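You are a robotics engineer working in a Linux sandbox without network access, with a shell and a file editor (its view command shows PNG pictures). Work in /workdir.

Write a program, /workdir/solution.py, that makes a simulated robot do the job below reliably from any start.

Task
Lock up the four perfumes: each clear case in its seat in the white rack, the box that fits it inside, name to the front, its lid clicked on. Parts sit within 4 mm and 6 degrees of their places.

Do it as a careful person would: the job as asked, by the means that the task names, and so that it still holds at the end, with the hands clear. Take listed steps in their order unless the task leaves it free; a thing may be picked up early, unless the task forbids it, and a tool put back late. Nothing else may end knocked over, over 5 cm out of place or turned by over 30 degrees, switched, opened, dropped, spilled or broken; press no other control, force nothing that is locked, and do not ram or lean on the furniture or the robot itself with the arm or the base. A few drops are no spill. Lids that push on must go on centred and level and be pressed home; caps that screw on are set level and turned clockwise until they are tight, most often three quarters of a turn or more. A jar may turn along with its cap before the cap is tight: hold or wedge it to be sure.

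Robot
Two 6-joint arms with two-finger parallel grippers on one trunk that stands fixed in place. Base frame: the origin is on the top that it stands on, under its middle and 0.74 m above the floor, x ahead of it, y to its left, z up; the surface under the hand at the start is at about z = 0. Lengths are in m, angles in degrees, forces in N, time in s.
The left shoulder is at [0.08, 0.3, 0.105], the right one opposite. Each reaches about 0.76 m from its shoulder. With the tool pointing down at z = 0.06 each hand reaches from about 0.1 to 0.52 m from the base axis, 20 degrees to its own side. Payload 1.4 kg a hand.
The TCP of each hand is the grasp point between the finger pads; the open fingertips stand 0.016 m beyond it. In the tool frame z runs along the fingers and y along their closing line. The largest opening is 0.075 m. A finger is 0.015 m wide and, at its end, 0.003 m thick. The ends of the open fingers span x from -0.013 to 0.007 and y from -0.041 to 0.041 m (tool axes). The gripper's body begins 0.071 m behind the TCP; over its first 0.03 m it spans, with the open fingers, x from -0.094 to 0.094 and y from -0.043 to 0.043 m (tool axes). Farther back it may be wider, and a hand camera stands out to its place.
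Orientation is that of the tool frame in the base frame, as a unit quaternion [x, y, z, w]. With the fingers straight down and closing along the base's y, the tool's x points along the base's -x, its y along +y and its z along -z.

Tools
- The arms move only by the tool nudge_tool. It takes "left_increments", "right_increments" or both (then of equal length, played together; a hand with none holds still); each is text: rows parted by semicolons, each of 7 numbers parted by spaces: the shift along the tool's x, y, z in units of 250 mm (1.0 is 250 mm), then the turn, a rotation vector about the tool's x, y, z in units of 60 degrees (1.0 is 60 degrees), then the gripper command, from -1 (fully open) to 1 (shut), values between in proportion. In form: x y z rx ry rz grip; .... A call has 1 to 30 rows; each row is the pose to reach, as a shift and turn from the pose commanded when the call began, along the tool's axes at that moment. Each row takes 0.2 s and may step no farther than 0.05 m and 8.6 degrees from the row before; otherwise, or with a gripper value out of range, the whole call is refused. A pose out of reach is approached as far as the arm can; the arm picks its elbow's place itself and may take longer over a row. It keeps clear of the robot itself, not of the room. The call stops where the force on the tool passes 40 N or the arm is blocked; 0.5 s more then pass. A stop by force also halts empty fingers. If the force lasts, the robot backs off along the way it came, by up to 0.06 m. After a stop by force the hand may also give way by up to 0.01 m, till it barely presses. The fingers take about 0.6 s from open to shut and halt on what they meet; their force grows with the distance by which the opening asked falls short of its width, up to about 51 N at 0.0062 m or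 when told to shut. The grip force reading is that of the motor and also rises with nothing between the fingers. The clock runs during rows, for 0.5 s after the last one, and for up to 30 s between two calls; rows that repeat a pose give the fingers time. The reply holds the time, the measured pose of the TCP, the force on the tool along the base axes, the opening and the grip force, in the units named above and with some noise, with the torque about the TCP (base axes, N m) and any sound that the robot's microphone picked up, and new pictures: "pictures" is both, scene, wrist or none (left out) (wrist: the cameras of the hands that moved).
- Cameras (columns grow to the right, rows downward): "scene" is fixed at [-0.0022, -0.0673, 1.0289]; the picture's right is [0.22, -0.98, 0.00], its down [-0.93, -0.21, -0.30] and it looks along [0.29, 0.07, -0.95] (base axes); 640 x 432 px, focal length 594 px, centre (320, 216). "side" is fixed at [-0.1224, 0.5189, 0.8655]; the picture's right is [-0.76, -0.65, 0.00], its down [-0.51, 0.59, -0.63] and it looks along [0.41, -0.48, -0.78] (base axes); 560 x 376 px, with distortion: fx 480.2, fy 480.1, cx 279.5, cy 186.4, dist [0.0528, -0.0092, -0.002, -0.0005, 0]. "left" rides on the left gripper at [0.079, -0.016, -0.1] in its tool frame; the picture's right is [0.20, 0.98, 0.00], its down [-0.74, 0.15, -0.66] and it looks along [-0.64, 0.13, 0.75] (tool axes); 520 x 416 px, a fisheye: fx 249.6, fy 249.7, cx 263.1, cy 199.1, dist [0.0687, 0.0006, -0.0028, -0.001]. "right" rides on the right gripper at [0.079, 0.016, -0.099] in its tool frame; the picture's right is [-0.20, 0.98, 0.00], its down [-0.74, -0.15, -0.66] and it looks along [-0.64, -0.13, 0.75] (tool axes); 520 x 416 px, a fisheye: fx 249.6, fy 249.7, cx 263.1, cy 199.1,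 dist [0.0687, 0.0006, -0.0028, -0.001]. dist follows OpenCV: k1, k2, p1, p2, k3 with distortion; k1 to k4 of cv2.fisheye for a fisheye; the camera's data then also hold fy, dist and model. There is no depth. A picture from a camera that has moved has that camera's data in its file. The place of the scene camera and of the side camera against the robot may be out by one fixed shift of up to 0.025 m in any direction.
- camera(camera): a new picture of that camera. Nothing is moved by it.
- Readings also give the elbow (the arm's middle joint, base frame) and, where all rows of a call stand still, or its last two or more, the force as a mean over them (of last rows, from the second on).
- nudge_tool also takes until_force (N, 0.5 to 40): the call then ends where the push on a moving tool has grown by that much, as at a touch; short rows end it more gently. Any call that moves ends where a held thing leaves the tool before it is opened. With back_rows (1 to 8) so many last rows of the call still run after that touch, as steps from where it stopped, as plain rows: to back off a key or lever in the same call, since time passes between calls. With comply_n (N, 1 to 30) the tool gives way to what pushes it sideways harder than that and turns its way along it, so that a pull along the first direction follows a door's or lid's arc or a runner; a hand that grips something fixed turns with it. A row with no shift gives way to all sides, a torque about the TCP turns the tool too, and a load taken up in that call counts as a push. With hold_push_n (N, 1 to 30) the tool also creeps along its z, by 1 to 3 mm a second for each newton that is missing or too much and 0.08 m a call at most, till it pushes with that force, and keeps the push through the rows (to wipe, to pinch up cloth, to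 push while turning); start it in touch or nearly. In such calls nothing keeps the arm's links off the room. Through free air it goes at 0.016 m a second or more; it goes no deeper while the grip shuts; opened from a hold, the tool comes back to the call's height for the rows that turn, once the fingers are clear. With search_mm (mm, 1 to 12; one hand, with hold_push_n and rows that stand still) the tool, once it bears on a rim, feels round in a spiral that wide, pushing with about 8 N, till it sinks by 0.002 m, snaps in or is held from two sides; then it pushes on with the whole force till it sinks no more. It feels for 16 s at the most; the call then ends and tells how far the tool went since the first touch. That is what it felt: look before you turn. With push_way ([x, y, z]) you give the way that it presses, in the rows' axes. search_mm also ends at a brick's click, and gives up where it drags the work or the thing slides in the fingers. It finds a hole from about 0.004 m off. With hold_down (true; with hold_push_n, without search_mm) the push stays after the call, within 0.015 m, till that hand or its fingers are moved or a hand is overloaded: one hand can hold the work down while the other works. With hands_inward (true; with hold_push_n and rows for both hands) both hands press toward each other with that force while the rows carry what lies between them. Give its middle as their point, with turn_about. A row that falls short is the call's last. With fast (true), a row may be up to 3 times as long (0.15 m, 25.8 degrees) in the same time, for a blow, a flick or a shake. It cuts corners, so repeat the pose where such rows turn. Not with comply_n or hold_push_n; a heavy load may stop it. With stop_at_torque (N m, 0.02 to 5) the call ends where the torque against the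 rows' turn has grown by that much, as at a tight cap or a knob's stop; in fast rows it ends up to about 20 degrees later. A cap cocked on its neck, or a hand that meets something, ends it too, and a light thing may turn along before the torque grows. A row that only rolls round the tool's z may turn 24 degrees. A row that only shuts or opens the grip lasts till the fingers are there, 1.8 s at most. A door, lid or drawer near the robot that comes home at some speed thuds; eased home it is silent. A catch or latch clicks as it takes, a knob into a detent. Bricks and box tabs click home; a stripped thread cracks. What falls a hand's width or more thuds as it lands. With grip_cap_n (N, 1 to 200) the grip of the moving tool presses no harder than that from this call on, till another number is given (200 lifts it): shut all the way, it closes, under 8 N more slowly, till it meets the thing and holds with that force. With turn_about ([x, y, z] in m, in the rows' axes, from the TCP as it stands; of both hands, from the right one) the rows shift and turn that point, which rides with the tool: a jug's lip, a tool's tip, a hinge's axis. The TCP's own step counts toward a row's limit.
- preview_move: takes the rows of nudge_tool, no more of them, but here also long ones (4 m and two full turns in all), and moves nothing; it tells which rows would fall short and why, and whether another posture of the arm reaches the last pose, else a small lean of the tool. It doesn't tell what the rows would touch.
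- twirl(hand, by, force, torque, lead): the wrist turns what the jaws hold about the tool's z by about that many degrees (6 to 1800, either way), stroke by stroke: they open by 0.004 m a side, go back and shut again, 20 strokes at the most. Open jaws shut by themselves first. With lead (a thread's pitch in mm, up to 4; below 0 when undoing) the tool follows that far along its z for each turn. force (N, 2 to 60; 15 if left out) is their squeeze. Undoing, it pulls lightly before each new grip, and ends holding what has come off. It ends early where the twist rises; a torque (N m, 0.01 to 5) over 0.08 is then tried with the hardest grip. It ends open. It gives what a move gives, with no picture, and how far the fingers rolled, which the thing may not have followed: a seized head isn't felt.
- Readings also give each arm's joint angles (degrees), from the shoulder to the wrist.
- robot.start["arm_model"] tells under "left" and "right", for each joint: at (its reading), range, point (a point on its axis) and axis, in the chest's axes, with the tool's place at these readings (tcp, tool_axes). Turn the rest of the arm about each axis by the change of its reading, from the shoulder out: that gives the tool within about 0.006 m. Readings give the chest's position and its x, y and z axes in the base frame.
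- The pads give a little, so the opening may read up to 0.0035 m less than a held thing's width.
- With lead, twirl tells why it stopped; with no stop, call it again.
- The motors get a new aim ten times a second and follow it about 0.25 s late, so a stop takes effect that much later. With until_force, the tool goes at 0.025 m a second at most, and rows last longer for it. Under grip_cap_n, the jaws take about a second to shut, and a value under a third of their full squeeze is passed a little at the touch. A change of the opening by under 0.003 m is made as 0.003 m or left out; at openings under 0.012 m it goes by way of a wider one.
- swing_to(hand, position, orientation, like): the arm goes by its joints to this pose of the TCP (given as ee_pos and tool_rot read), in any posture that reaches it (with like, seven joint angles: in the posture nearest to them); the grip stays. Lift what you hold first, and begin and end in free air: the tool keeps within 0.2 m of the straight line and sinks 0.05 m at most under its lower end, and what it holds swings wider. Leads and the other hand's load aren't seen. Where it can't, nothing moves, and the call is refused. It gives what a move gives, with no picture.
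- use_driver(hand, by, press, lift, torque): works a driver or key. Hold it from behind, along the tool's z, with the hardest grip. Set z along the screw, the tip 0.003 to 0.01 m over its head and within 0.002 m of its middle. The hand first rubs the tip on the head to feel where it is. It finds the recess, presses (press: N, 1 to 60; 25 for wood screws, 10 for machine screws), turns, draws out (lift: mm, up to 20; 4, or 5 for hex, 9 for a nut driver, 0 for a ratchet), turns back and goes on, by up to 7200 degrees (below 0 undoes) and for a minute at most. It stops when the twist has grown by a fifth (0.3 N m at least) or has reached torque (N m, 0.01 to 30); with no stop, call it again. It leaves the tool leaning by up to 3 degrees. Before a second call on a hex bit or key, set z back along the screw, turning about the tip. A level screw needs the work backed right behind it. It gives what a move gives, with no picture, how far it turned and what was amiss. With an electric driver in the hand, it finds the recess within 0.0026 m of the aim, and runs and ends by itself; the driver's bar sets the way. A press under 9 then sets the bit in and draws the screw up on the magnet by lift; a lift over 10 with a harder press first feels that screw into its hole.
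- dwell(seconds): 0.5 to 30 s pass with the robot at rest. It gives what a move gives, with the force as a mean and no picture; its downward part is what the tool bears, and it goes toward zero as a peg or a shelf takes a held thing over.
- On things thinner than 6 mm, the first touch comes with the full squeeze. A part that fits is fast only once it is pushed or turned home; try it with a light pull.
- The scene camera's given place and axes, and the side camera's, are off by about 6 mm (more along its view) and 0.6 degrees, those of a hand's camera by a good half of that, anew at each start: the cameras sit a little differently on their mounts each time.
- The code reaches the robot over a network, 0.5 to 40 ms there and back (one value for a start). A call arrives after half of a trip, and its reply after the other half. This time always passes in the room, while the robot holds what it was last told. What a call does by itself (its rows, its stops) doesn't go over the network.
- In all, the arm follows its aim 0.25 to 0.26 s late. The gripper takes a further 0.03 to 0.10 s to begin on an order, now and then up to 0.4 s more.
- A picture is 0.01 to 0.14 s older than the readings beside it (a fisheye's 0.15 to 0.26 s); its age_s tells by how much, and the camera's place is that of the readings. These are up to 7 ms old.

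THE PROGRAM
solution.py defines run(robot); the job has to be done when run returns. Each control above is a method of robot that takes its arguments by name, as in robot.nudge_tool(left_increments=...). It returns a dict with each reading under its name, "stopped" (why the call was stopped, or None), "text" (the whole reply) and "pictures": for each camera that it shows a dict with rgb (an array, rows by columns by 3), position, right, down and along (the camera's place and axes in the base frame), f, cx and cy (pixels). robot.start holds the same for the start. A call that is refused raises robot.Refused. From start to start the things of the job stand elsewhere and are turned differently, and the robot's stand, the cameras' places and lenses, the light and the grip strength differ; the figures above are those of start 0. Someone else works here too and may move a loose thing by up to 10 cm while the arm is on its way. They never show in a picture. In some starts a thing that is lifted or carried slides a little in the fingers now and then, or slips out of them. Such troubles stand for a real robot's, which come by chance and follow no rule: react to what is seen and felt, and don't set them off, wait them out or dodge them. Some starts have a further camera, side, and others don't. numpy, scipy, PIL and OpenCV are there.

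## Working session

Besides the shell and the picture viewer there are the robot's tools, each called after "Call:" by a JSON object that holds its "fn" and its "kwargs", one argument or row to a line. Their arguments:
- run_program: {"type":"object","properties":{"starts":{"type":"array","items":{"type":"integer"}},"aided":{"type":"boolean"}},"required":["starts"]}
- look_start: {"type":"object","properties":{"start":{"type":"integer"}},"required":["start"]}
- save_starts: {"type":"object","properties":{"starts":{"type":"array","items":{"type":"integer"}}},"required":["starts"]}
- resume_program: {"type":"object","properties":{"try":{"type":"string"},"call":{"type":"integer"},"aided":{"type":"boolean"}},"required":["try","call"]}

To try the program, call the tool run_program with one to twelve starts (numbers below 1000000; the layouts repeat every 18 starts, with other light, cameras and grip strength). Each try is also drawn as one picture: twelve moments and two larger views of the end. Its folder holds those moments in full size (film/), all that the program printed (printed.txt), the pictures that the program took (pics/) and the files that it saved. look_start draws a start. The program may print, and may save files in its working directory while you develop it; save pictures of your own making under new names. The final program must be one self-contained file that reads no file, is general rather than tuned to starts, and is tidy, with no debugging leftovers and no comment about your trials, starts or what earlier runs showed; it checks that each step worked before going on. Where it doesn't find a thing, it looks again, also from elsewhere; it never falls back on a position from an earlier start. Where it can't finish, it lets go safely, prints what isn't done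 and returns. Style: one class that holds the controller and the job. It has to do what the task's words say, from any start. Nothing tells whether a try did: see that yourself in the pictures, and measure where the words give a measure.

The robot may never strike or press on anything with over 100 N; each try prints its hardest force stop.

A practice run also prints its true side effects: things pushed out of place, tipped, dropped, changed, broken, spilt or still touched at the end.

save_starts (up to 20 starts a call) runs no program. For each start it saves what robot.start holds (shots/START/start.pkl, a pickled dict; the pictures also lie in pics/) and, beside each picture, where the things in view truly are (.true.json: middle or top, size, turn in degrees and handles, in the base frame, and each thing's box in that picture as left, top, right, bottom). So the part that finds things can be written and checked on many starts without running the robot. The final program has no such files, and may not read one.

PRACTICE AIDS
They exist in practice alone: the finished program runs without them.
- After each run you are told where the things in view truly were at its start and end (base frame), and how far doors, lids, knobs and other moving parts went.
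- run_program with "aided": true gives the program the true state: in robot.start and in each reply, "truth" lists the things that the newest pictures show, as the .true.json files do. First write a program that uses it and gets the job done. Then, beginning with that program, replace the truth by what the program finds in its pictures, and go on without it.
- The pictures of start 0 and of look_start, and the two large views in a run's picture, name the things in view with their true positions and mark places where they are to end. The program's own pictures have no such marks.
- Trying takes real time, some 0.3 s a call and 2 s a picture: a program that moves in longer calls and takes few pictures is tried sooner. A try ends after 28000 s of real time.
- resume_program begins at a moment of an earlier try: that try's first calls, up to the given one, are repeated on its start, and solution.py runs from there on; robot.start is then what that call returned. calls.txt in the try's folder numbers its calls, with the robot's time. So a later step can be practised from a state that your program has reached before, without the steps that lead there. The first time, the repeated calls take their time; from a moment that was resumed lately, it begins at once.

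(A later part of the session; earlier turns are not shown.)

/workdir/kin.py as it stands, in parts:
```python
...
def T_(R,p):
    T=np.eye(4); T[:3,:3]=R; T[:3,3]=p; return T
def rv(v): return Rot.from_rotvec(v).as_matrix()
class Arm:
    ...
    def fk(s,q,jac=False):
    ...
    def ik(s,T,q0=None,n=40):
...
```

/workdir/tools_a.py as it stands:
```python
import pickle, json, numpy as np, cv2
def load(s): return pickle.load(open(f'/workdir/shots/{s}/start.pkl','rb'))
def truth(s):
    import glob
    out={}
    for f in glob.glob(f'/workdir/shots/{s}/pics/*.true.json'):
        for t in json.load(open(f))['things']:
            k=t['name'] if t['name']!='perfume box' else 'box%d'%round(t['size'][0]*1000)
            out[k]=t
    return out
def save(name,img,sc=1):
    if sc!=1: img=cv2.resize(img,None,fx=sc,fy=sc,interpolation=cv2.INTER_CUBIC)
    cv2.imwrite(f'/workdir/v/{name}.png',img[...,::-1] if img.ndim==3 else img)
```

View /workdir/v/w.png

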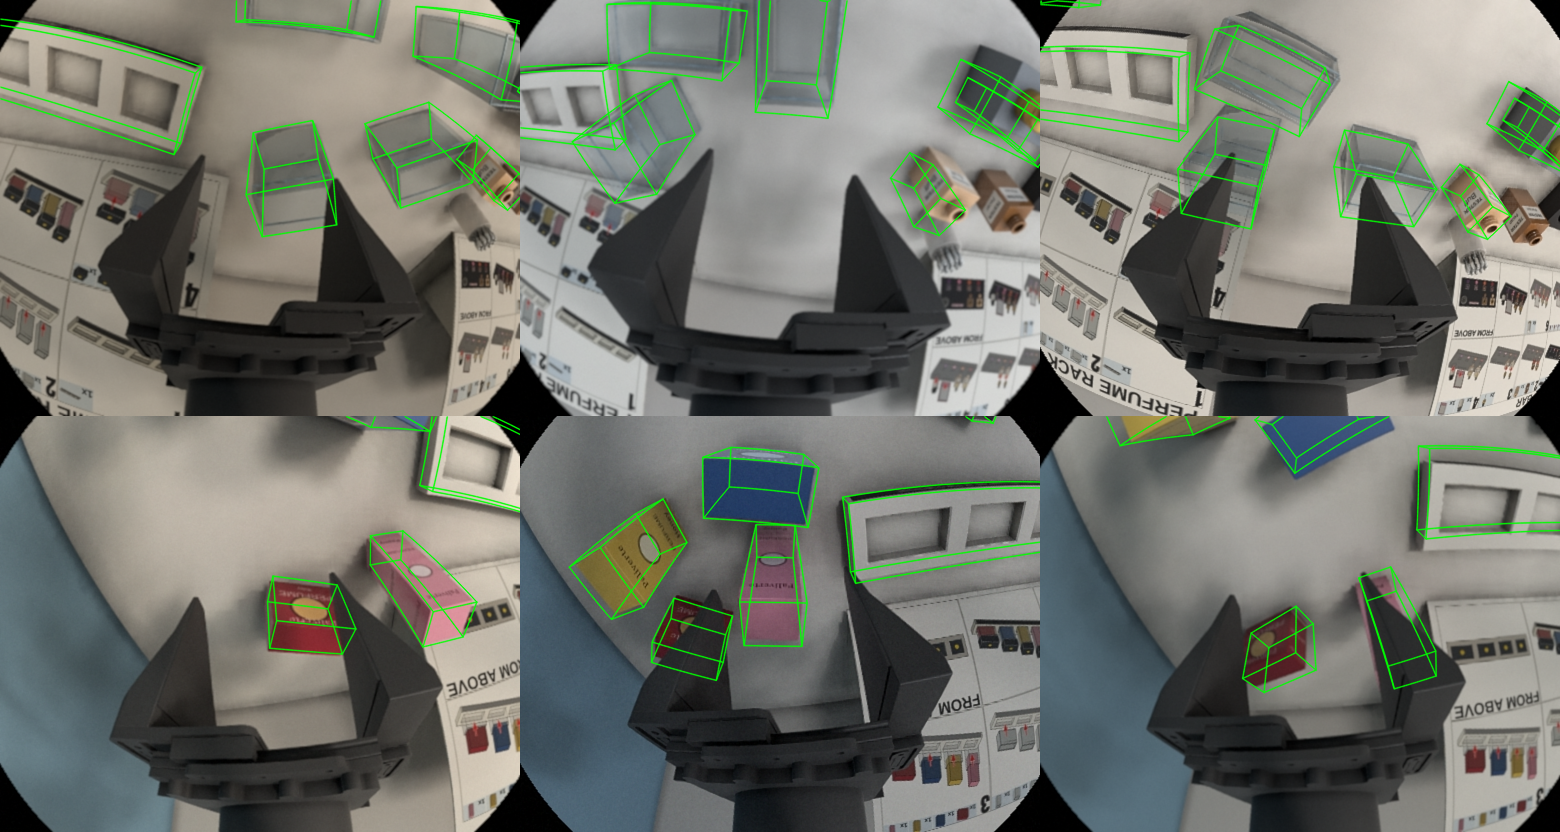

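```bash
cd /workdir; ls runs runs/003_start12 runs/003_start12/pics; python3 -c "
from tools_a import *
a=cv2.imread('runs/003_start12/pics/000_scene.png')[...,::-1]; save('w',a,1.5)"
```

```text
runs:
003_start12

runs/003_start12:
pics

runs/003_start12/pics:
000_left.json
000_left.png
000_right.json
000_right.png
000_scene.json
000_scene.png
000_side.json
000_side.png
```

View /workdir/v/w.png

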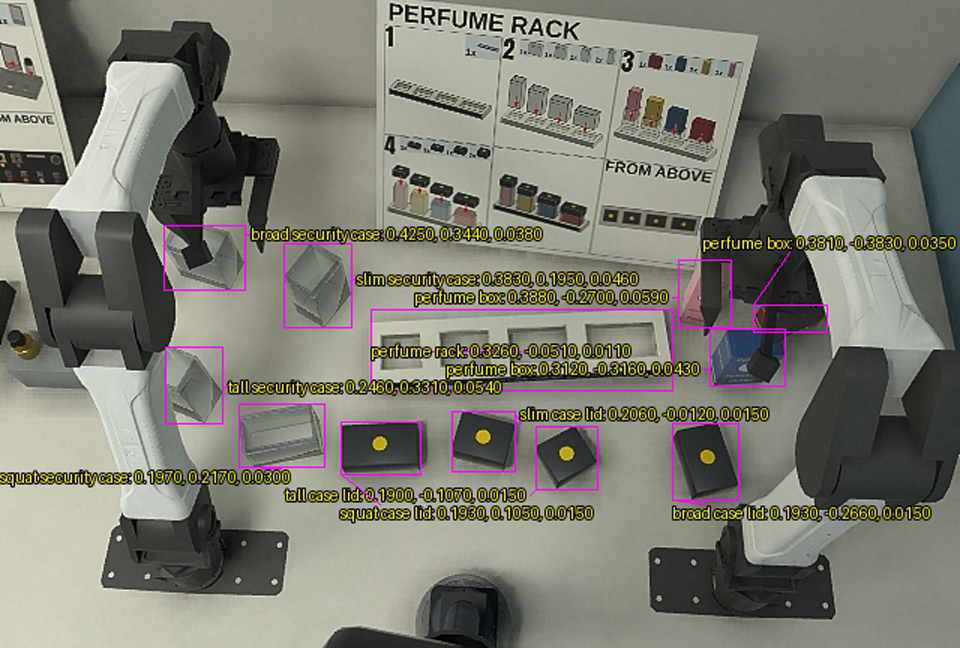

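```bash
cd /workdir; cat > t2.py <<'E'
from tools_a import *; from kin import *
np.set_printoptions(precision=1,suppress=True,linewidth=200)
d=load(0); A={h:Arm(d,h) for h in ('left','right')}
def tool(p,az,tilt):
    # az: direction (deg) from TCP to the camera side; tilt>0 camera goes under
    x=np.array([np.cos(np.radians(az)),np.sin(np.radians(az)),0]); z=np.array([0,0,-1.]); y=np.cross(z,x)
    return T_(np.c_[x,y,z]@rv([0,-np.radians(tilt),0]),p)
print(tool([0,0,0],-90,30).round(2).tolist())
def show(h,p,az):
    print(h,p,az)
    for t in (0,10,20,30,40,50):
        a=A[h]; q,e=a.ik(tool(p,az,t),n=100)
        m=np.degrees(np.minimum(q-a.rng[:,0],a.rng[:,1]-q)).min()
        print('    ',t,np.degrees(q),'ok' if e<1e-3 else 'NO',round(m,1))
show('right',[0.41,0.2,0.24],-90)
show('right',[0.41,-0.15,0.16],-90)
show('right',[0.56,-0.34,0.06],-90)
show('right',[0.56,-0.34,0.16],-90)
show('right',[0.42,-0.29,0.2],-90)
show('right',[0.42,-0.29,0.2],90)
show('right',[0.17,-0.39,0.2],-90)
show('left',[0.42,-0.2,0.09],90)
show('left',[0.57,0.275,0.12],90)
E
python3 t2.py
```

```text
[[0.0, -1.0, -0.0, 0.0], [-0.87, -0.0, 0.5, 0.0], [-0.5, 0.0, -0.87, 0.0], [0.0, 0.0, 0.0, 1.0]]
right [0.41, 0.2, 0.24] -90
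     0 [ 57.3  67.8  -4.8 115.   90.1 -32.7] NO -27.0
     10 [ 55.8  64.9  -2.2 107.6  84.4 -33.7] NO -19.6
     20 [ 54.1  62.2   0.6  99.7  78.5 -34. ] NO -11.7
     30 [ 52.4  59.7   3.6  91.1  72.3 -33.5] NO -3.1
     40 [ 50.6  57.6   7.   81.6  66.  -31.9] NO 5.0
     50 [ 48.9  54.1  14.5  67.3  59.9 -28.4] NO 12.5
right [0.41, -0.15, 0.16] -90
     0 [ 29.   31.5  56.1  92.4  90.  -61. ] ok -4.4
     10 [ 25.2  26.3  62.8  86.5  81.  -64.5] ok 1.5
     20 [ 21.   22.1  69.1  81.4  71.4 -67.8] ok 6.6
     30 [ 16.7  18.8  74.9  76.9  61.4 -70.9] ok 11.1
     40 [ 12.4  16.5  80.4  73.   51.1 -74. ] ok 15.0
     50 [  8.3  15.3  85.4  69.7  40.7 -77.3] ok 18.3
right [0.56, -0.34, 0.06] -90
     0 [  0.5  68.6  12.3  99.1  90.  -89.6] NO -11.1
     10 [ -2.9  76.9  -5.8 109.1  80.  -93. ] NO -21.1
     20 [ -6.3  73.5   1.8 107.   70.1 -96.7] NO -19.0
     30 [  -9.7   78.    -5.8  112.9   60.5 -101. ] NO -24.9
     40 [ -12.8   77.1   -0.7  113.8   51.2 -106.3] NO -25.8
     50 [ -15.5   77.     4.   116.3   42.4 -113.2] NO -28.3
right [0.56, -0.34, 0.16] -90
     0 [  0.5  48.3  34.   96.8  90.1 -89.7] NO -8.8
     10 [ -2.9  66.8  -4.3 117.5  80.  -93. ] NO -29.5
     20 [ -6.3  63.7   2.5 115.7  70.1 -96.7] NO -27.7
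     30 [  -9.6   59.9   11.9  112.6   60.4 -100.7] NO -24.6
     40 [ -12.8   57.8   19.6  112.5   51.1 -106.2] NO -24.5
     50 [ -15.6   56.7   26.3  114.    42.3 -113. ] NO -26.0
right [0.42, -0.29, 0.2] -90
     0 [  8.5  24.8  56.7  98.5  90.  -81.5] ok -10.5
     10 [  3.9  24.2  56.3  98.8  80.  -86.1] ok -10.8
     20 [ -0.9  24.4  56.1  99.9  70.  -91. ] ok -11.9
     30 [ -5.6  25.3  56.1 101.9  60.2 -96.4] ok -13.9
     40 [ -10.    27.1   56.1  105.1   50.7 -102.9] ok -17.1
     50 [ -13.9   29.8   56.   110.2   42.  -111.1] ok -22.2
right [0.42, -0.29, 0.2] 90
     0 [-5.4 24.1 57.8 98.2 90.  84.6] ok -10.2
     10 [ -0.7  24.2  56.4  99.3 100.   89.3] ok -11.3
     20 [  4.   25.   55.1 101.3 109.9  94.3] ok -13.3
     30 [  8.7  26.7  54.  104.3 119.6 100. ] ok -16.3
     40 [ 13.   29.2  53.  108.5 128.8 106.8] ok -20.5
     50 [ 16.8  32.6  52.  114.5 137.2 115.2] ok -26.5
right [0.17, -0.39, 0.2] -90
     0 [ -22.7  -29.4  108.5  100.9   90.  -112.7] ok -12.9
     10 [ -34.5  -24.7  105.1  105.4   81.8 -124.9] ok -17.4
     20 [ -43.8  -18.9  102.2  110.9   75.7 -135.6] ok -22.9
     30 [ -50.8  -12.6  100.   116.7   71.6 -144.8] ok -28.7
     40 [ -56.    -6.1   98.7  122.3   68.9 -152.7] ok -34.7
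     50 [ -59.8    0.2   98.3  127.4   67.3 -159.5] ok -41.5
left [0.42, -0.2, 0.09] 90
     0 [ 56.5  73.8   6.4  98.7  90.  -33.6] NO -10.7
     10 [ 55.   70.8   9.6  90.   84.3 -34.6] NO -2.0
     20 [ 53.4  66.5  16.7  79.2  78.3 -34.8] NO 8.8
     30 [ 51.6  62.5  24.2  68.5  71.9 -34.3] NO 19.5
     40 [ 49.9  58.9  32.2  55.9  65.5 -32.7] NO 30.2
     50 [ 48.1  56.4  39.4  42.6  59.2 -30. ] ok 37.4
left [0.57, 0.275, 0.12] 90
     0 [  7.8  51.8  35.4  91.4  90.1 -82.5] NO -3.4
     10 [  4.4  69.7  -2.  111.2  80.  -85.5] NO -23.2
     20 [  1.1  65.2   7.1 107.   70.  -88.8] NO -19.0
     30 [ -2.2  60.9  17.2 102.7  60.  -92.4] NO -14.7
     40 [ -5.4  58.1  25.5 100.6  50.2 -96.8] NO -12.6
     50 [  -8.2   56.4   32.6   99.8   40.6 -102.1] NO -11.8
```

```bash
cd /workdir; cat > rec.py <<'E'

import pickle as _pk, time as _tm, zlib as _zl
class Rec:
    """dev only: logs every call and reply"""
    def __init__(s, robot):
        s.r=robot; s.start=robot.start; s.Refused=robot.Refused; s.f=open('log.pkl','wb'); s.n=0
        s.put('start',{},robot.start)
    def put(s,name,kw,rep):
        _pk.dump((name,kw,rep),s.f); s.f.flush()
    def __getattr__(s,name):
        fn=getattr(s.r,name)
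        def call(**kw):
            s.n+=1
            try: rep=fn(**kw)
            except s.Refused as e:
                s.put(name,kw,{'refused':str(e)}); raise
            s.put(name,kw,rep); return rep
        return call
E
cat > ex1.py <<'E'
import os, time
def tool(p,az,tilt):
    x=np.array([np.cos(np.radians(az)),np.sin(np.radians(az)),0]); z=np.array([0,0,-1.]); y=np.cross(z,x)
    return T_(np.c_[x,y,z]@rv([0,-np.radians(tilt),0]),p)
def pose(r,h): return T_(Rot.from_quat(r[h+'_tool_rot']).as_matrix(),r[h+'_ee_pos'])
class X:
    def __init__(s,robot):
        s.r=robot; s.last=robot.start; s.cmd={h:pose(s.last,h) for h in('left','right')}; s.g={'left':-1,'right':-1}
        s.arm={h:Arm(robot.start,h) for h in s.cmd}
    def rows(s,h,Ts,**kw):
        for i in range(0,len(Ts),30):
            C=s.cmd[h]; out=[]
            for T in Ts[i:i+30]:
                D=np.linalg.inv(C)@T
                out.append(' '.join('%.5f'%v for v in [*(D[:3,3]/.25),*(Rot.from_matrix(D[:3,:3]).as_rotvec(degrees=True)/60),s.g[h]]))
            s.last=s.r.nudge_tool(**{h+'_increments':';'.join(out)},**kw); s.cmd[h]=T
            if s.last['stopped']: print('STOP',s.last['text']); s.cmd[h]=pose(s.last,h); break
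        P=pose(s.last,h); D=np.linalg.inv(T)@P
        print(h,'t',s.last['t'],'to',T[:3,3].round(4),'err mm',((P-T)[:3,3]*1000).round(1),'deg',Rot.from_matrix(P[:3,:3]@T[:3,:3].T).as_rotvec(degrees=True).round(2),'F',s.last[h+'_force'],s.last[h+'_joint angles'])
    def line(s,h,T,step=.025,hold=1,**kw):
        C=s.cmd[h]; w=Rot.from_matrix(C[:3,:3].T@T[:3,:3]).as_rotvec()
        n=int(max(np.linalg.norm((T-C)[:3,3])/step,np.linalg.norm(w)/.12))+1
        s.rows(h,[T_(C[:3,:3]@rv(w*k/n),C[:3,3]+(T-C)[:3,3]*k/n) for k in range(1,n+1)]+[T]*hold,**kw)
    def joint(s,h,T,**kw):
        a=s.arm[h]; q0,_=a.ik(s.cmd[h],np.radians(s.last[h+'_joint angles'])[[0,1,3,4,5,6]]); q,e=a.ik(T,n=100)
        if e>1e-3 or (q<a.rng[:,0]).any() or (q>a.rng[:,1]).any(): print('unreach',T[:3,3],np.degrees(q).round()); return False
        n=int(np.abs(q-q0).sum()/.1)+1
        s.rows(h,[a.fk(q0+(q-q0)*k/n) for k in range(1,n+1)]+[T],**kw); return True
    def pic(s,c): return s.r.camera(camera=c)
def run(robot):
    print(os.getcwd(), os.path.exists('/workdir/kin.py'), os.cpu_count())
    robot=Rec(robot); x=X(robot)
    rack=[t for t in robot.start['truth'] if t['name']=='perfume rack'][0] if isinstance(robot.start['truth'],list) else None
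    if rack is None: print(robot.start['truth']); return
    c=np.array(rack['centre'])
    for h,sg in (('left',1),('right',-1)):
        x.line(h,tool([.34,.3*sg,.22],180,20))
    for h,sg in (('left',1),('right',-1)):
        for dx,dy,z,az,t in [(-.06,.15,.2,180,15),(-.04,.1,.2,140,15),(0,.12,.17,90,10),(0,.05,.17,90,20),(0,0,.16,90,20),(0,-.05,.12,90,30),(0,-.1,.1,90,35),
                 (0,-.05,.12,90,30),(0,0,.16,90,20),(0,0,.1,90,0),(0,0,.1,130,10),(0,0,.1,170,10),(0,0,.12,200,20),(0,0,.12,170,30),(0,0,.12,130,40),(-.08,0,.22,130,30),(0,.12,.24,160,30),(0,.12,.2,160,30),(0,.12,.16,160,30),(0,.12,.12,160,30),(0,.12,.16,160,30),(0,.12,.2,160,30)]:
            T=tool([c[0]+dx,c[1]+dy*sg,z],az*sg,t)
            if x.joint(h,T): r=x.pic(h)
        T=tool([c[0],c[1]+.05*sg,.14],90*sg,15); x.joint(h,T); x.pic(h)
        for ax in range(3):
            for d in (1,1,1,1,1,1,-1,-1,-1,-1,-1,-1):
                T=T.copy(); T[ax,3]+=d*.002; x.line(h,T)
                if h=='left': x.pic(h)
        x.joint(h,tool([.3,.3*sg,.22],180,20))
    print(r['text']); print(r.keys())
    x.pic('scene'); x.pic('side')
E
cat kin.py rec.py ex1.py > solution.py
```

```text
(no output)
```

Call:
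{"fn": "run_program", "kwargs": {
  "starts": [4],
  "aided": true
}}

```text
start 4: the program ran to its end; ended at 207 s after 200 calls; force stops 0; side effects: none; picture: runs/004_start4/film.png
truly, at the start (base frame, m): perfume rack middle [0.393, -0.001, 0.011], turned -92.0 degrees; tall security case middle [0.268, 0.252, 0.054], turned 96.0 degrees; perfume box middle [0.485, -0.225, 0.059], turned -79.0 degrees; slim security case middle [0.441, 0.237, 0.046], turned -93.0 degrees; perfume box middle [0.273, -0.347, 0.051], turned 4.0 degrees; broad security case middle [0.427, 0.368, 0.038], turned -88.0 degrees; perfume box middle [0.315, -0.263, 0.043], turned -68.0 degrees; squat security case middle [0.363, 0.255, 0.03], turned -106.0 degrees; perfume box middle [0.525, -0.346, 0.035], turned -66.0 degrees; tall case lid middle [0.279, -0.033, 0.015], turned -87.0 degrees; slim case lid middle [0.286, 0.056, 0.015], turned -100.0 degrees; broad case lid middle [0.175, -0.006, 0.015], turned -60.0 degrees; squat case lid middle [0.25, 0.159, 0.015], turned -73.0 degrees; buff tester bottle middle [0.43, 0.49, 0.037], turned -99.0 degrees; bottle pump middle [0.33, 0.503, 0.052], turned -90.0 degrees; pump holder middle [0.33, 0.535, 0.028], turned -90.0 degrees
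truly, at the end (base frame, m): perfume rack middle [0.393, -0.001, 0.011], turned -92.0 degrees; tall security case middle [0.268, 0.252, 0.054], turned 96.0 degrees; perfume box middle [0.485, -0.225, 0.059], turned -79.0 degrees; slim security case middle [0.441, 0.237, 0.046], turned -93.0 degrees; perfume box middle [0.273, -0.347, 0.051], turned 4.0 degrees; broad security case middle [0.427, 0.368, 0.038], turned -88.0 degrees; perfume box middle [0.315, -0.263, 0.043], turned -68.0 degrees; squat security case middle [0.363, 0.255, 0.03], turned -106.0 degrees; perfume box middle [0.525, -0.346, 0.035], turned -66.0 degrees; tall case lid middle [0.279, -0.033, 0.015], turned -87.0 degrees; slim case lid middle [0.286, 0.056, 0.015], turned -100.0 degrees; broad case lid middle [0.175, -0.006, 0.015], turned -60.0 degrees; squat case lid middle [0.25, 0.159, 0.015], turned -73.0 degrees; bottle pump middle [0.33, 0.503, 0.052], turned -90.0 degrees; buff tester bottle middle [0.43, 0.49, 0.037], turned -99.0 degrees; pump holder middle [0.33, 0.535, 0.028], turned -90.0 degrees
.5, 3.8] [37.5, 32.3, 0.0, 57.9, 80.0, 79.0, -51.7]
right t 186.4 to [ 0.393 -0.047  0.14 ] err mm [2.2 0.3 1.7] deg [-0.38 -0.81 -0.03] F [6.1, 3.8, 3.5] [37.4, 32.3, 0.0, 58.1, 80.0, 79.0, -51.7]
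right t 187.3 to [ 0.393 -0.049  0.14 ] err mm [2.3 1.7 1.1] deg [-0.53 -0.8  -0.11] F [4.5, 5.0, 4.6] [37.3, 32.3, 0.0, 58.3, 80.0, 79.0, -51.8]
right t 188.2 to [ 0.393 -0.051  0.14 ] err mm [ 0.4  2.1 -2.2] deg [-0.95 -0.06 -0.17] F [7.9, 5.2, 3.9] [37.3, 32.2, 0.0, 59.0, 80.0, 79.0, -51.8]
right t 189.2 to [ 0.393 -0.051  0.142] err mm [ 0.3  2.  -4.2] deg [-0.95 -0.06 -0.17] F [5.8, 4.9, 2.8] [37.3, 32.2, 0.0, 59.0, 80.0, 78.9, -51.8]
right t 190.1 to [ 0.393 -0.051  0.144] err mm [ 0.3  1.9 -6.1] deg [-0.95 -0.06 -0.17] F [2.5, 2.1, 0.3] [37.2, 32.2, 0.0, 59.0, 80.0, 78.9, -51.8]
right t 191.0 to [ 0.393 -0.051  0.146] err mm [ 0.3  1.8 -8. ] deg [-0.95 -0.06 -0.17] F [-1.8, 0.8, -2.5] [37.2, 32.2, 0.0, 59.0, 80.0, 78.9, -51.8]
right t 191.9 to [ 0.393 -0.051  0.148] err mm [-0.5  0.8 -8.2] deg [-1.03  0.02 -0.16] F [-6.1, -3.0, -5.9] [37.2, 32.2, 0.0, 58.5, 80.7, 78.9, -51.8]
right t 192.9 to [ 0.393 -0.051  0.15 ] err mm [-0.8  0.6 -8.4] deg [-1.11 -0.06 -0.17] F [-5.5, -2.7, -5.5] [37.2, 32.2, 0.0, 58.1, 81.1, 78.9, -51.8]
right t 193.8 to [ 0.393 -0.051  0.152] err mm [-0.3  0.8 -5.8] deg [-0.87 -0.3  -0.2 ] F [-7.2, -3.5, -5.8] [37.2, 32.2, 0.0, 57.0, 81.8, 78.9, -51.8]
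right t 194.7 to [ 0.393 -0.051  0.15 ] err mm [-0.4  0.7 -3.7] deg [-0.87 -0.3  -0.2 ] F [-1.2, 0.0, -2.2] [37.2, 32.2, 0.0, 57.0, 81.8, 78.9, -51.8]
right t 195.6 to [ 0.393 -0.051  0.148] err mm [-0.3  0.7 -1.7] deg [-0.87 -0.3  -0.2 ] F [1.9, 2.8, 2.1] [37.2, 32.2, 0.0, 57.0, 81.8, 78.9, -51.8]
right t 196.5 to [ 0.393 -0.051  0.146] err mm [-0.3  0.6  0.3] deg [-0.87 -0.3  -0.2 ] F [6.2, 5.5, 4.4] [37.2, 32.2, 0.0, 57.1, 81.8, 78.9, -51.8]
right t 197.5 to [ 0.393 -0.051  0.144] err mm [-2.2 -0.6 -1. ] deg [-1.27  0.28 -0.29] F [6.9, 5.7, 5.3] [37.2, 32.2, 0.0, 57.8, 81.8, 78.9, -51.8]
right t 198.4 to [ 0.393 -0.051  0.142] err mm [-2.5 -1.2 -3.1] deg [-1.36  0.51 -0.18] F [6.7, 5.3, 4.9] [37.2, 32.2, 0.0, 58.8, 81.1, 78.9, -51.8]
right t 199.3 to [ 0.393 -0.051  0.14 ] err mm [-1.6 -0.5 -1.9] deg [-1.27  0.44 -0.27] F [7.0, 6.4, 5.7] [37.1, 32.2, 0.0, 59.0, 80.7, 78.9, -51.8]
right t 207.0 to [ 0.3  -0.3   0.22] err mm [0.1 4.6 0.6] deg [0.45 0.89 2.06] F [4.7, 2.3, 5.4] [0.7, -10.8, 0.0, 91.8, 79.9, 89.1, -1.1]
taken
dict_keys(['stopped', 'text', 'taken', 'truth', 'pictures'])
```

```bash
cd /workdir; ls runs/004_start4 runs/004_start4/pics | head -20; head -70 runs/004_start4/printed.txt | cut -c1-200
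```

```text
runs/004_start4:
calls.txt
film
film.png
log.pkl
pics
printed.txt
solution.py

runs/004_start4/pics:
000_left.json
000_left.png
000_right.json
000_right.png
000_scene.json
000_scene.png
000_side.json
000_side.png
005_left.json
005_left.png
/workdir/runs/004_start4 True 2
left t 1.8 to [0.34 0.3  0.22] err mm [ 2.6 -4.4  1.9] deg [-1.17 -0.04  0.03] F [2.9, -1.4, 4.0] [0.3, -2.7, 0.0, 84.6, 78.0, 89.0, 0.6]
right t 3.5 to [ 0.34 -0.3   0.22] err mm [-1.1  5.4  1.9] deg [ 1.17  0.55 -0.03] F [5.0, 1.0, 5.5] [0.4, -2.9, 0.0, 84.7, 78.8, 89.1, 0.9]
left t 7.2 to [0.333 0.149 0.2  ] err mm [-0.8  0.  -0.6] deg [-1.22 -0.4  -0.39] F [-6.4, 6.3, -8.0] [28.6, 6.3, 0.0, 80.0, 79.4, 96.1, 27.5]
left t 10.5 to [0.353 0.099 0.2  ] err mm [0.4 6.3 1.1] deg [ 0.64 -0.95  1.48] F [-7.7, 6.7, -8.5] [34.1, 16.2, 0.0, 67.6, 80.8, 89.9, -4.6]
unreach [0.393 0.119 0.17 ] [ 30.  27.  60.  88.  81. -59.]
left t 14.5 to [0.393 0.049 0.17 ] err mm [0.4 7.5 2.9] deg [ 0.7  -0.65  1.43] F [-10.3, 7.0, -7.3] [34.8, 29.2, 0.0, 55.8, 82.8, 74.9, -52.3]
left t 16.6 to [ 0.393 -0.001  0.16 ] err mm [-0.6  5.5  4.7] deg [-0.19 -0.39 -0.34] F [-12.4, 10.2, -8.6] [40.1, 37.8, 0.0, 44.0, 84.6, 74.9, -48.5]
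left t 19.4 to [ 0.393 -0.051  0.12 ] err mm [4.4 7.1 5. ] deg [ 0.83 -0.9   0.41] F [5.6, -2.1, 3.8] [42.0, 35.9, 0.0, 58.4, 64.6, 69.5, -43.9]
left t 21.1 to [ 0.393 -0.101  0.1  ] err mm [ 0.1 10.4  5.1] deg [ 1.54 -0.49  0.33] F [-6.8, 8.4, -2.2] [45.4, 39.8, 0.0, 57.9, 56.8, 67.8, -39.3]
left t 22.9 to [ 0.393 -0.051  0.12 ] err mm [  1.7  -8.8 -12.9] deg [-0.08  0.94  0.08] F [7.9, -7.4, 1.5] [43.0, 38.5, 0.0, 58.2, 62.3, 67.9, -42.6]
left t 25.6 to [ 0.393 -0.001  0.16 ] err mm [ -2.6  -7.  -14.3] deg [-0.2   1.84  0.17] F [-4.5, 2.3, -5.8] [41.0, 40.3, 0.0, 44.3, 83.1, 73.7, -46.8]
unreach [ 0.393 -0.001  0.1  ] [ 46.  63.  14. 103.  90. -44.]
left t 29.0 to [ 0.393 -0.001  0.1  ] err mm [-1.1  1.9 14.2] deg [-1.57 -0.19 -0.78] F [2.0, -0.2, 4.1] [41.9, 42.4, 0.0, 48.0, 78.6, 87.4, -8.5]
left t 31.5 to [ 0.393 -0.001  0.1  ] err mm [-1.  -7.  13.3] deg [-2.21 -1.23 -1.59] F [-1.2, 0.2, 2.1] [41.6, 42.5, 0.0, 48.0, 78.4, 94.1, 29.8]
left t 34.4 to [ 0.393 -0.001  0.12 ] err mm [  4.4  -3.8 -12. ] deg [-0.41  1.48 -0.62] F [10.1, -8.1, 3.0] [43.4, 40.3, 0.0, 52.9, 78.2, 106.5, 61.5]
left t 38.8 to [ 0.393 -0.001  0.12 ] err mm [ 0.1  1.8 -9.7] deg [0.94 2.29 1.05] F [8.5, -9.3, 3.5] [44.9, 26.2, 0.0, 76.6, 54.5, 106.2, 32.5]
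left t 43.7 to [ 0.393 -0.001  0.12 ] err mm [-0.2  0.  -9.3] deg [1.82 1.34 0.99] F [7.7, -8.9, 3.0] [41.0, 14.6, 0.0, 96.6, 31.2, 85.2, -6.5]
left t 47.7 to [ 0.313 -0.001  0.22 ] err mm [  2.9  -3.9 -14.9] deg [ 0.78  1.28 -0.99] F [0.7, 1.5, -5.0] [49.7, 13.3, 0.0, 73.2, 64.9, 88.9, -0.9]
left t 50.0 to [0.393 0.119 0.24 ] err mm [  2.1  -7.1 -13.8] deg [ 0.06  1.46 -1.54] F [-1.7, 0.8, -6.8] [30.0, 11.9, 0.0, 69.8, 69.9, 93.7, 7.6]
left t 51.8 to [0.393 0.119 0.2  ] err mm [-2.6 -3.6 -5.9] deg [ 0.48  2.12 -1.33] F [7.7, -5.4, 5.8] [29.9, 9.0, 0.0, 80.6, 62.8, 93.7, 7.8]
left t 53.3 to [0.393 0.119 0.16 ] err mm [-2.6 -3.9 -5.8] deg [ 0.61  2.21 -1.31] F [6.8, -4.7, 4.5] [30.0, 7.5, 0.0, 91.5, 53.5, 93.8, 7.8]
left t 54.8 to [0.393 0.119 0.12 ] err mm [-3.7 -3.4 -5.4] deg [ 0.56  2.11 -1.19] F [7.4, -5.5, 3.0] [30.0, 7.2, 0.0, 100.9, 44.3, 93.8, 7.9]
left t 56.4 to [0.393 0.119 0.16 ] err mm [ -0.9  -4.7 -14.7] deg [ 0.24  1.57 -1.25] F [-0.4, 0.0, -5.2] [30.0, 7.2, 0.0, 94.1, 50.5, 93.8, 7.8]
left t 57.9 to [0.393 0.119 0.2  ] err mm [-1.1 -4.1 -6. ] deg [-0.56  0.39 -1.28] F [-4.1, 2.1, -6.2] [29.9, 7.4, 0.0, 83.2, 59.9, 93.8, 7.8]
left t 64.1 to [0.393 0.049 0.14 ] err mm [3.1 5.8 4. ] deg [-0.03 -1.66  1.69] F [-11.1, 9.7, -6.8] [36.5, 30.0, 0.0, 61.1, 78.3, 79.2, -51.1]
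left t 65.0 to [0.395 0.049 0.14 ] err mm [2.3 4.5 3.6] deg [-0.03 -1.56  1.19] F [-10.9, 8.6, -7.8] [36.5, 30.6, 0.0, 60.3, 78.6, 79.1, -51.5]
left t 66.0 to [0.397 0.049 0.14 ] err mm [1.7 4.3 4.4] deg [ 0.05 -1.5   1.01] F [-11.8, 8.0, -7.9] [36.4, 31.0, 0.0, 59.5, 79.0, 79.1, -51.8]
left t 66.9 to [0.399 0.049 0.14 ] err mm [1.5 3.  4.7] deg [-0.11 -1.66  1.04] F [-11.5, 7.6, -6.4] [36.4, 31.5, 0.0, 58.7, 79.3, 79.0, -51.8]
left t 67.8 to [0.401 0.049 0.14 ] err mm [0.9 2.9 4.6] deg [-0.03 -1.6   0.86] F [-11.8, 6.9, -8.1] [36.3, 32.0, 0.0, 57.9, 79.6, 79.0, -52.0]
left t 68.8 to [0.403 0.049 0.14 ] err mm [1.1 1.8 4.5] deg [ 0.05 -1.52  0.85] F [-11.9, 7.7, -7.4] [36.2, 32.7, 0.0, 56.8, 80.1, 79.0, -52.1]
left t 69.7 to [0.405 0.049 0.14 ] err mm [0.6 1.3 4.7] deg [ 0.05 -1.54  0.69] F [-12.7, 7.1, -7.5] [36.2, 33.3, 0.0, 55.9, 80.5, 79.0, -52.3]
left t 70.7 to [0.403 0.049 0.14 ] err mm [2.3 1.3 4.7] deg [ 0.05 -1.54  0.69] F [-8.9, 4.9, -4.7] [36.2, 33.2, 0.0, 56.0, 80.4, 79.0, -52.3]
left t 71.6 to [0.401 0.049 0.14 ] err mm [3.7 1.2 4.4] deg [ 0.04 -1.56  0.61] F [-2.4, 1.8, -1.5] [36.3, 33.1, 0.0, 56.3, 80.3, 79.0, -52.3]
left t 72.5 to [0.399 0.049 0.14 ] err mm [5.  0.6 4.1] deg [ 0.05 -1.56  0.53] F [3.5, -2.3, 1.9] [36.4, 32.9, 0.0, 56.5, 80.1, 79.0, -52.3]
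left t 73.4 to [0.397 0.049 0.14 ] err mm [6.  0.5 3.1] deg [ 0.13 -1.32  0.5 ] F [5.8, -3.6, 4.1] [36.4, 32.8, 0.0, 56.9, 80.1, 78.9, -52.3]
left t 74.4 to [0.395 0.049 0.14 ] err mm [ 5.6  2.4 -0.6] deg [ 0.54 -0.77  0.35] F [8.0, -4.2, 3.7] [36.5, 32.7, 0.0, 57.9, 80.0, 78.9, -52.3]
left t 75.3 to [0.393 0.049 0.14 ] err mm [ 5.7  3.4 -3.1] deg [ 0.94 -0.35  0.45] F [9.9, -5.3, 5.5] [36.5, 32.6, 0.0, 58.6, 79.9, 78.9, -52.3]
left t 76.3 to [0.393 0.051 0.14 ] err mm [ 4.9  2.2 -4.6] deg [ 1.02 -0.11  0.42] F [10.6, -6.9, 4.8] [36.5, 32.6, 0.0, 59.0, 79.8, 78.9, -52.3]
left t 77.2 to [0.393 0.053 0.14 ] err mm [ 3.3  2.  -7.1] deg [1.36 0.4  0.52] F [10.7, -8.8, 4.7] [36.4, 32.5, 0.0, 59.8, 79.8, 78.9, -52.3]
left t 78.2 to [0.393 0.055 0.14 ] err mm [ 3.8  0.7 -7.6] deg [1.35 0.41 0.6 ] F [11.0, -7.6, 4.5] [36.3, 32.5, 0.0, 59.8, 79.8, 78.9, -52.3]
left t 79.1 to [0.393 0.057 0.14 ] err mm [ 2.9 -0.  -9.2] deg [1.6  0.66 0.65] F [11.1, -8.2, 4.3] [36.2, 32.4, 0.0, 60.3, 79.7, 78.9, -52.3]
left t 80.0 to [0.393 0.059 0.14 ] err mm [ 1.2 -0.5 -8.6] deg [1.68 0.74 0.64] F [12.6, -8.6, 4.5] [36.1, 31.9, 0.0, 60.9, 79.7, 78.9, -52.5]
left t 81.0 to [0.393 0.061 0.14 ] err mm [ 0.4 -0.7 -8.8] deg [1.85 0.88 0.46] F [10.4, -9.2, 5.8] [36.0, 31.6, 0.0, 61.5, 79.6, 78.9, -52.6]
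left t 81.9 to [0.393 0.059 0.14 ] err mm [ 0.4  1.3 -8.7] deg [1.85 0.88 0.46] F [9.9, -6.7, 5.0] [36.1, 31.6, 0.0, 61.5, 79.6, 78.9, -52.6]
left t 82.8 to [0.393 0.057 0.14 ] err mm [ 0.3  2.9 -8.5] deg [1.85 0.88 0.46] F [3.8, -3.9, 0.8] [36.1, 31.7, 0.0, 61.3, 79.7, 78.9, -52.6]
left t 83.8 to [0.393 0.055 0.14 ] err mm [-0.2  4.1 -8.7] deg [1.85 0.88 0.46] F [3.4, -2.2, 0.0] [36.2, 31.7, 0.0, 61.3, 79.7, 78.9, -52.6]
left t 84.7 to [0.393 0.053 0.14 ] err mm [-0.6  5.3 -8.3] deg [1.85 0.86 0.3 ] F [1.4, -0.8, -0.6] [36.3, 31.7, 0.0, 61.3, 79.8, 78.9, -52.6]
left t 85.7 to [0.393 0.051 0.14 ] err mm [-0.6  6.9 -8.1] deg [1.84 0.85 0.22] F [-1.6, 2.3, -3.6] [36.4, 31.8, 0.0, 61.1, 79.8, 78.9, -52.6]
left t 86.6 to [0.393 0.049 0.14 ] err mm [-0.8  8.5 -7.8] deg [1.68 0.83 0.14] F [-2.0, 3.7, -3.7] [36.4, 31.8, 0.0, 61.1, 79.8, 78.9, -52.6]
left t 87.5 to [0.393 0.049 0.142] err mm [ 0.8  7.2 -7.3] deg [1.36 0.35 0.2 ] F [-5.1, 4.6, -5.6] [36.4, 31.9, 0.0, 60.3, 79.9, 78.9, -52.6]
left t 88.5 to [0.393 0.049 0.144] err mm [ 2.3  6.2 -7.2] deg [1.03 0.02 0.16] F [-4.7, 4.5, -5.0] [36.4, 31.9, 0.0, 59.8, 80.0, 78.9, -52.6]
left t 89.4 to [0.393 0.049 0.146] err mm [ 3.7  5.  -6.6] deg [ 0.78 -0.39  0.13] F [-6.6, 5.4, -6.8] [36.5, 31.9, 0.0, 59.2, 80.0, 78.9, -52.6]
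left t 90.4 to [0.393 0.049 0.148] err mm [ 4.5  4.4 -5. ] deg [ 0.62 -0.71  0.18] F [-6.5, 5.2, -6.1] [36.5, 32.0, 0.0, 58.2, 80.5, 78.9, -52.6]
left t 91.3 to [0.393 0.049 0.15 ] err mm [ 4.   4.5 -5.4] deg [ 0.62 -0.71  0.18] F [-6.8, 6.0, -6.7] [36.5, 32.0, 0.0, 57.8, 80.9, 78.9, -52.6]
left t 92.3 to [0.393 0.049 0.152] err mm [ 4.4  4.1 -4. ] deg [ 0.45 -0.88  0.12] F [-6.8, 7.0, -6.4] [36.5, 32.1, 0.0, 56.8, 81.6, 78.9, -52.6]
left t 93.2 to [0.393 0.049 0.15 ] err mm [ 4.2  4.2 -2. ] deg [ 0.45 -0.88  0.12] F [-3.8, 3.7, -2.8] [36.5, 32.1, 0.0, 57.0, 81.5, 78.9, -52.6]
left t 94.1 to [0.393 0.049 0.148] err mm [ 4.1  4.2 -0.1] deg [ 0.45 -0.88  0.12] F [1.1, 1.0, -0.3] [36.5, 32.0, 0.0, 57.1, 81.4, 78.9, -52.6]
left t 95.1 to [0.393 0.049 0.146] err mm [4.  4.1 1.8] deg [ 0.45 -0.88  0.12] F [1.4, 0.6, 0.5] [36.5, 32.0, 0.0, 57.1, 81.4, 78.8, -52.6]
left t 96.0 to [0.393 0.049 0.144] err mm [4.  4.2 3.7] deg [ 0.45 -0.88  0.12] F [4.1, -1.3, 2.9] [36.5, 31.9, 0.0, 57.2, 81.3, 78.8, -52.6]
left t 97.0 to [0.393 0.049 0.142] err mm [3.  4.7 4.2] deg [ 0.62 -0.73  0.01] F [6.6, -3.6, 3.9] [36.5, 31.9, 0.0, 57.6, 81.3, 78.8, -52.5]
left t 97.9 to [0.393 0.049 0.14 ] err mm [1.6 5.8 2.1] deg [ 0.87 -0.16  0.02] F [6.8, -3.1, 5.2] [36.5, 31.8, 0.0, 58.7, 80.8, 78.8, -52.5]
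left t 105.6 to [0.3  0.3  0.22] err mm [ 8.5 -4.7  1.8] deg [-0.78 -1.45 -1.53] F [5.1, -1.1, 4.9] [0.4, -11.1, 0.0, 92.2, 77.5, 88.8, -0.8]
right t 109.3 to [ 0.333 -0.151  0.2  ] err mm [-1.8 -1.2 -0.3] deg [ 0.85 -0.29  0.57] F [-6.0, -5.9, -6.8] [28.3, 6.1, 0.0, 80.1, 79.8, 96.3, 27.1]
right t 112.7 to [ 0.353 -0.101  0.2  ] err mm [ 1.6 -5.   1. ] deg [-0.16 -0.89 -1.54] F [-7.2, -6.8, -7.1] [33.7, 16.1, 0.0, 67.8, 80.5, 89.4, -4.7]
unreach [ 0.393 -0.121  0.17 ] [ 30.  26.  60.  88.  81. -59.]
right t 116.7 to [ 0.393 -0.051  0.17 ] err mm [ 2.1 -5.1  3.6] deg [-0.21 -1.15 -1.44] F [-12.0, -7.8, -7.7] [34.6, 28.9, 0.0, 56.2, 82.0, 74.8, -52.3]
right t 118.6 to [ 0.393 -0.001  0.16 ] err mm [ 2.8 -2.6  5.6] deg [ 0.86 -1.08  0.55] F [-11.1, -10.4, -9.0] [39.9, 37.7, 0.0, 44.0, 83.9, 74.7, -48.9]
right t 121.4 to [0.393 0.049 0.12 ] err mm [  4.3  -6.2 -11.9] deg [-2.1   0.65 -0.24] F [12.0, 7.7, 2.9] [41.8, 37.6, 0.0, 59.0, 64.3, 69.2, -44.2]
right t 123.1 to [0.393 0.099 0.1  ] err mm [ 1.1 -9.5  7.4] deg [-0.72 -0.9  -0.11] F [-3.7, -6.4, 0.3] [45.1, 38.8, 0.0, 59.2, 55.6, 67.1, -39.7]
```

```bash
cd /workdir; cat >> tools_a.py <<'E'
def readlog(run):
    import glob
    d=glob.glob(f'/workdir/runs/{run:03d}_*')[0]
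    out=[]
    with open(d+'/log.pkl','rb') as f:
        while True:
            try: out.append(pickle.load(f))
            except EOFError: break
    return out
def tdict(L):
    return {(t['name'] if t['name']!='perfume box' else 'box%d'%round(sorted(t['size'])[1]*1000 if 0 else t['size'][0]*1000)):t for t in L}
E
cat > t3.py <<'E'
from tools_a import *; from kin import *
import matplotlib; matplotlib.use('Agg'); import matplotlib.pyplot as plt
np.set_printoptions(precision=2,suppress=True,linewidth=200)
L=readlog(4); st=L[0][2]
def pose(r,h): return T_(Rot.from_quat(r[h+'_tool_rot']).as_matrix(),r[h+'_ee_pos'])
print(L[1][2]['text'][:900]); print(L[1][2].keys())
fig,ax=plt.subplots(6,2,figsize=(18,13))
for c,h in enumerate(('left','right')):
    a=Arm(st,h); C=pose(st,h); QC=[];Q=[];TA=[]
    for n,kw,r in L[1:]:
        if h+'_increments' in kw:
            v=np.array(kw[h+'_increments'].split(';')[-1].split(),float)
            C=C@T_(rv(np.radians(v[3:6]*60)),v[:3]*.25)
            q=np.radians(r[h+'_joint angles'])[[0,1,3,4,5,6]]
            qc,_=a.ik(C,q); T,J,_=a.fk(q,True)
            QC.append(qc);Q.append(q);TA.append(J.T@np.r_[r[h+'_force'],r[h+'_ft_torque']])
    QC,Q,TA=map(np.array,(QC,Q,TA))
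    for j in range(6):
        e=np.degrees(QC-Q)[:,j]
        ax[j,c].plot(e,'.-'); ax[j,c].plot(-TA[:,j]*(1 if j<3 else 5),'.-'); ax[j,c].plot(np.sign(np.r_[0,np.diff(QC[:,j])])*.3,'k.'); ax[j,c].grid()
plt.tight_layout(); plt.savefig('v/w.png',dpi=90)
E
python3 t3.py
```

```text
Traceback (most recent call last):
  File "/workdir/t3.py", line 2, in <module>
    import matplotlib; matplotlib.use('Agg'); import matplotlib.pyplot as plt
    ^^^^^^^^^^^^^^^^^
ModuleNotFoundError: No module named 'matplotlib'
```

```bash
cd /workdir; pip list 2>/dev/null | head -40; which gcc g++ cc; cat >> tools_a.py <<'E'
def plot(name,panels,cols=2,w=800,h=170):
    """panels: list of (title,[series...]); series y or (x,y)"""
    C=[(0,0,220),(220,100,0),(0,150,0),(200,0,200),(0,0,0),(0,170,170)]
    ims=[]
    for title,S in panels:
        im=np.full((h,w,3),255,np.uint8)
        S=[(np.asarray(s[0]),np.asarray(s[1]),0) if isinstance(s,tuple) else (np.arange(len(s)),np.asarray(s),1) for s in S]
        x0,x1=min(s[0].min() for s in S),max(s[0].max() for s in S); y0,y1=min(s[1].min() for s in S),max(s[1].max() for s in S)
        f=lambda x,y:np.c_[50+(x-x0)/(x1-x0+1e-9)*(w-60),h-15-(y-y0)/(y1-y0+1e-9)*(h-30)].astype(np.int32)
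        if y0<0<y1: cv2.polylines(im,[f(np.array([x0,x1]),np.zeros(2))],False,(180,180,180))
        for (x,y,l),c in zip(S,C):
            P=f(x,y)
            if l: cv2.polylines(im,[P],False,c,1,cv2.LINE_AA)
            for p in P: cv2.circle(im,tuple(map(int,p)),2,c,-1)
        for t,o in ((title,(60,11)),('%.3g'%y1,(0,20)),('%.3g'%y0,(0,h-15)),('%.3g'%x0,(50,h-2)),('%.3g'%x1,(w-50,h-2))): cv2.putText(im,t,o,0,.4,(0,0,0),1,cv2.LINE_AA)
        ims.append(im)
    while len(ims)%cols: ims.append(np.full((h,w,3),255,np.uint8))
    save(name,np.vstack([np.hstack(ims[i:i+cols]) for i in range(0,len(ims),cols)]))
def mosaic(name,ims,cols=3,sc=1):
    ims=list(ims)
    while len(ims)%cols: ims.append(np.zeros_like(ims[0]))
    save(name,np.vstack([np.hstack(ims[i:i+cols]) for i in range(0,len(ims),cols)]),sc)
E
cat > t3.py <<'E'
from tools_a import *; from kin import *
np.set_printoptions(precision=2,suppress=True,linewidth=200)
L=readlog(4); st=L[0][2]
def pose(r,h): return T_(Rot.from_quat(r[h+'_tool_rot']).as_matrix(),r[h+'_ee_pos'])
print(L[1][2]['text'][:900]); print(L[1][2].keys())
pan=[None]*12
for c,h in enumerate(('left','right')):
    a=Arm(st,h); C=pose(st,h); QC=[];Q=[];TA=[]
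    for n,kw,r in L[1:]:
        if h+'_increments' in kw:
            v=np.array(kw[h+'_increments'].split(';')[-1].split(),float)
            C=C@T_(rv(np.radians(v[3:6]*60)),v[:3]*.25)
            q=np.radians(r[h+'_joint angles'])[[0,1,3,4,5,6]]
            qc,_=a.ik(C,q); T,J,_=a.fk(q,True)
            QC.append(qc);Q.append(q);TA.append(J.T@np.r_[r[h+'_force'],r[h+'_ft_torque']])
    QC,Q,TA=map(np.array,(QC,Q,TA))
    for j in range(6):
        e=np.degrees(QC-Q)[:,j]
        pan[2*j+c]=(f'{h} {j} cmd-meas, -tau, dir',[e,-TA[:,j]*(.5 if j<3 else 5),np.sign(np.r_[0,np.diff(QC[:,j])])*.1])
plot('w',pan)
E
python3 t3.py
```

```text
t: 1.8
left_ee_pos: [0.3426, 0.2956, 0.2219]
left_tool_rot: [-0.002, 0.985, -0.01, 0.174]
left_force: [2.9, -1.4, 4.0]
left_ft_torque: [-0.12, -0.03, 0.06]
left_grip_width: 0.075
left_finger_force: 0.1
left_joint angles: [0.3, -2.7, 0.0, 84.6, 78.0, 89.0, 0.6]
left_elbow: [0.0669, 0.2999, 0.3689]
right_ee_pos: [0.3996, -0.292, 0.1234]
right_tool_rot: [0.003, 1.0, 0.009, -0.003]
right_force: [-0.8, 1.0, -0.3]
right_ft_torque: [-0.02, 0.0, -0.01]
right_grip_width: 0.075
right_finger_force: 0.1
right_joint angles: [0.7, 25.4, 0.0, 73.8, 81.1, 89.0, 1.1]
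right_elbow: [0.1932, -0.2979, 0.3439]
left joints allow a turn about the tool's z of: [120.0, -120.0]
chest position: [-0.0, 0.0001, 0.1049]
chest axes: [[1.0, 0.0, 0.0], [0.0, 1.0, 0.0], [0.0, 0.0, 1.0]]
dict_keys(['stopped', 'text', 't', 'left_ee_pos', 'left_tool_rot', 'left_force', 'left_ft_torque', 'left_grip_width', 'left_finger_force', 'left_joint angles', 'left_elbow', 'right_ee_pos', 'right_tool_rot', 'right_force', 'right_ft_torque', 'right_grip_width', 'right_finger_force', 'right_joint angles', 'right_elbow', "left joints allow a turn about the tool's z of", 'chest position', 'chest axes', 'truth', 'pictures'])which: no gcc in (/usr/local/sbin:/usr/local/bin:/usr/sbin:/usr/bin:/sbin:/bin)
which: no g++ in (/usr/local/sbin:/usr/local/bin:/usr/sbin:/usr/bin:/sbin:/bin)
which: no cc in (/usr/local/sbin:/usr/local/bin:/usr/sbin:/usr/bin:/sbin:/bin)
```

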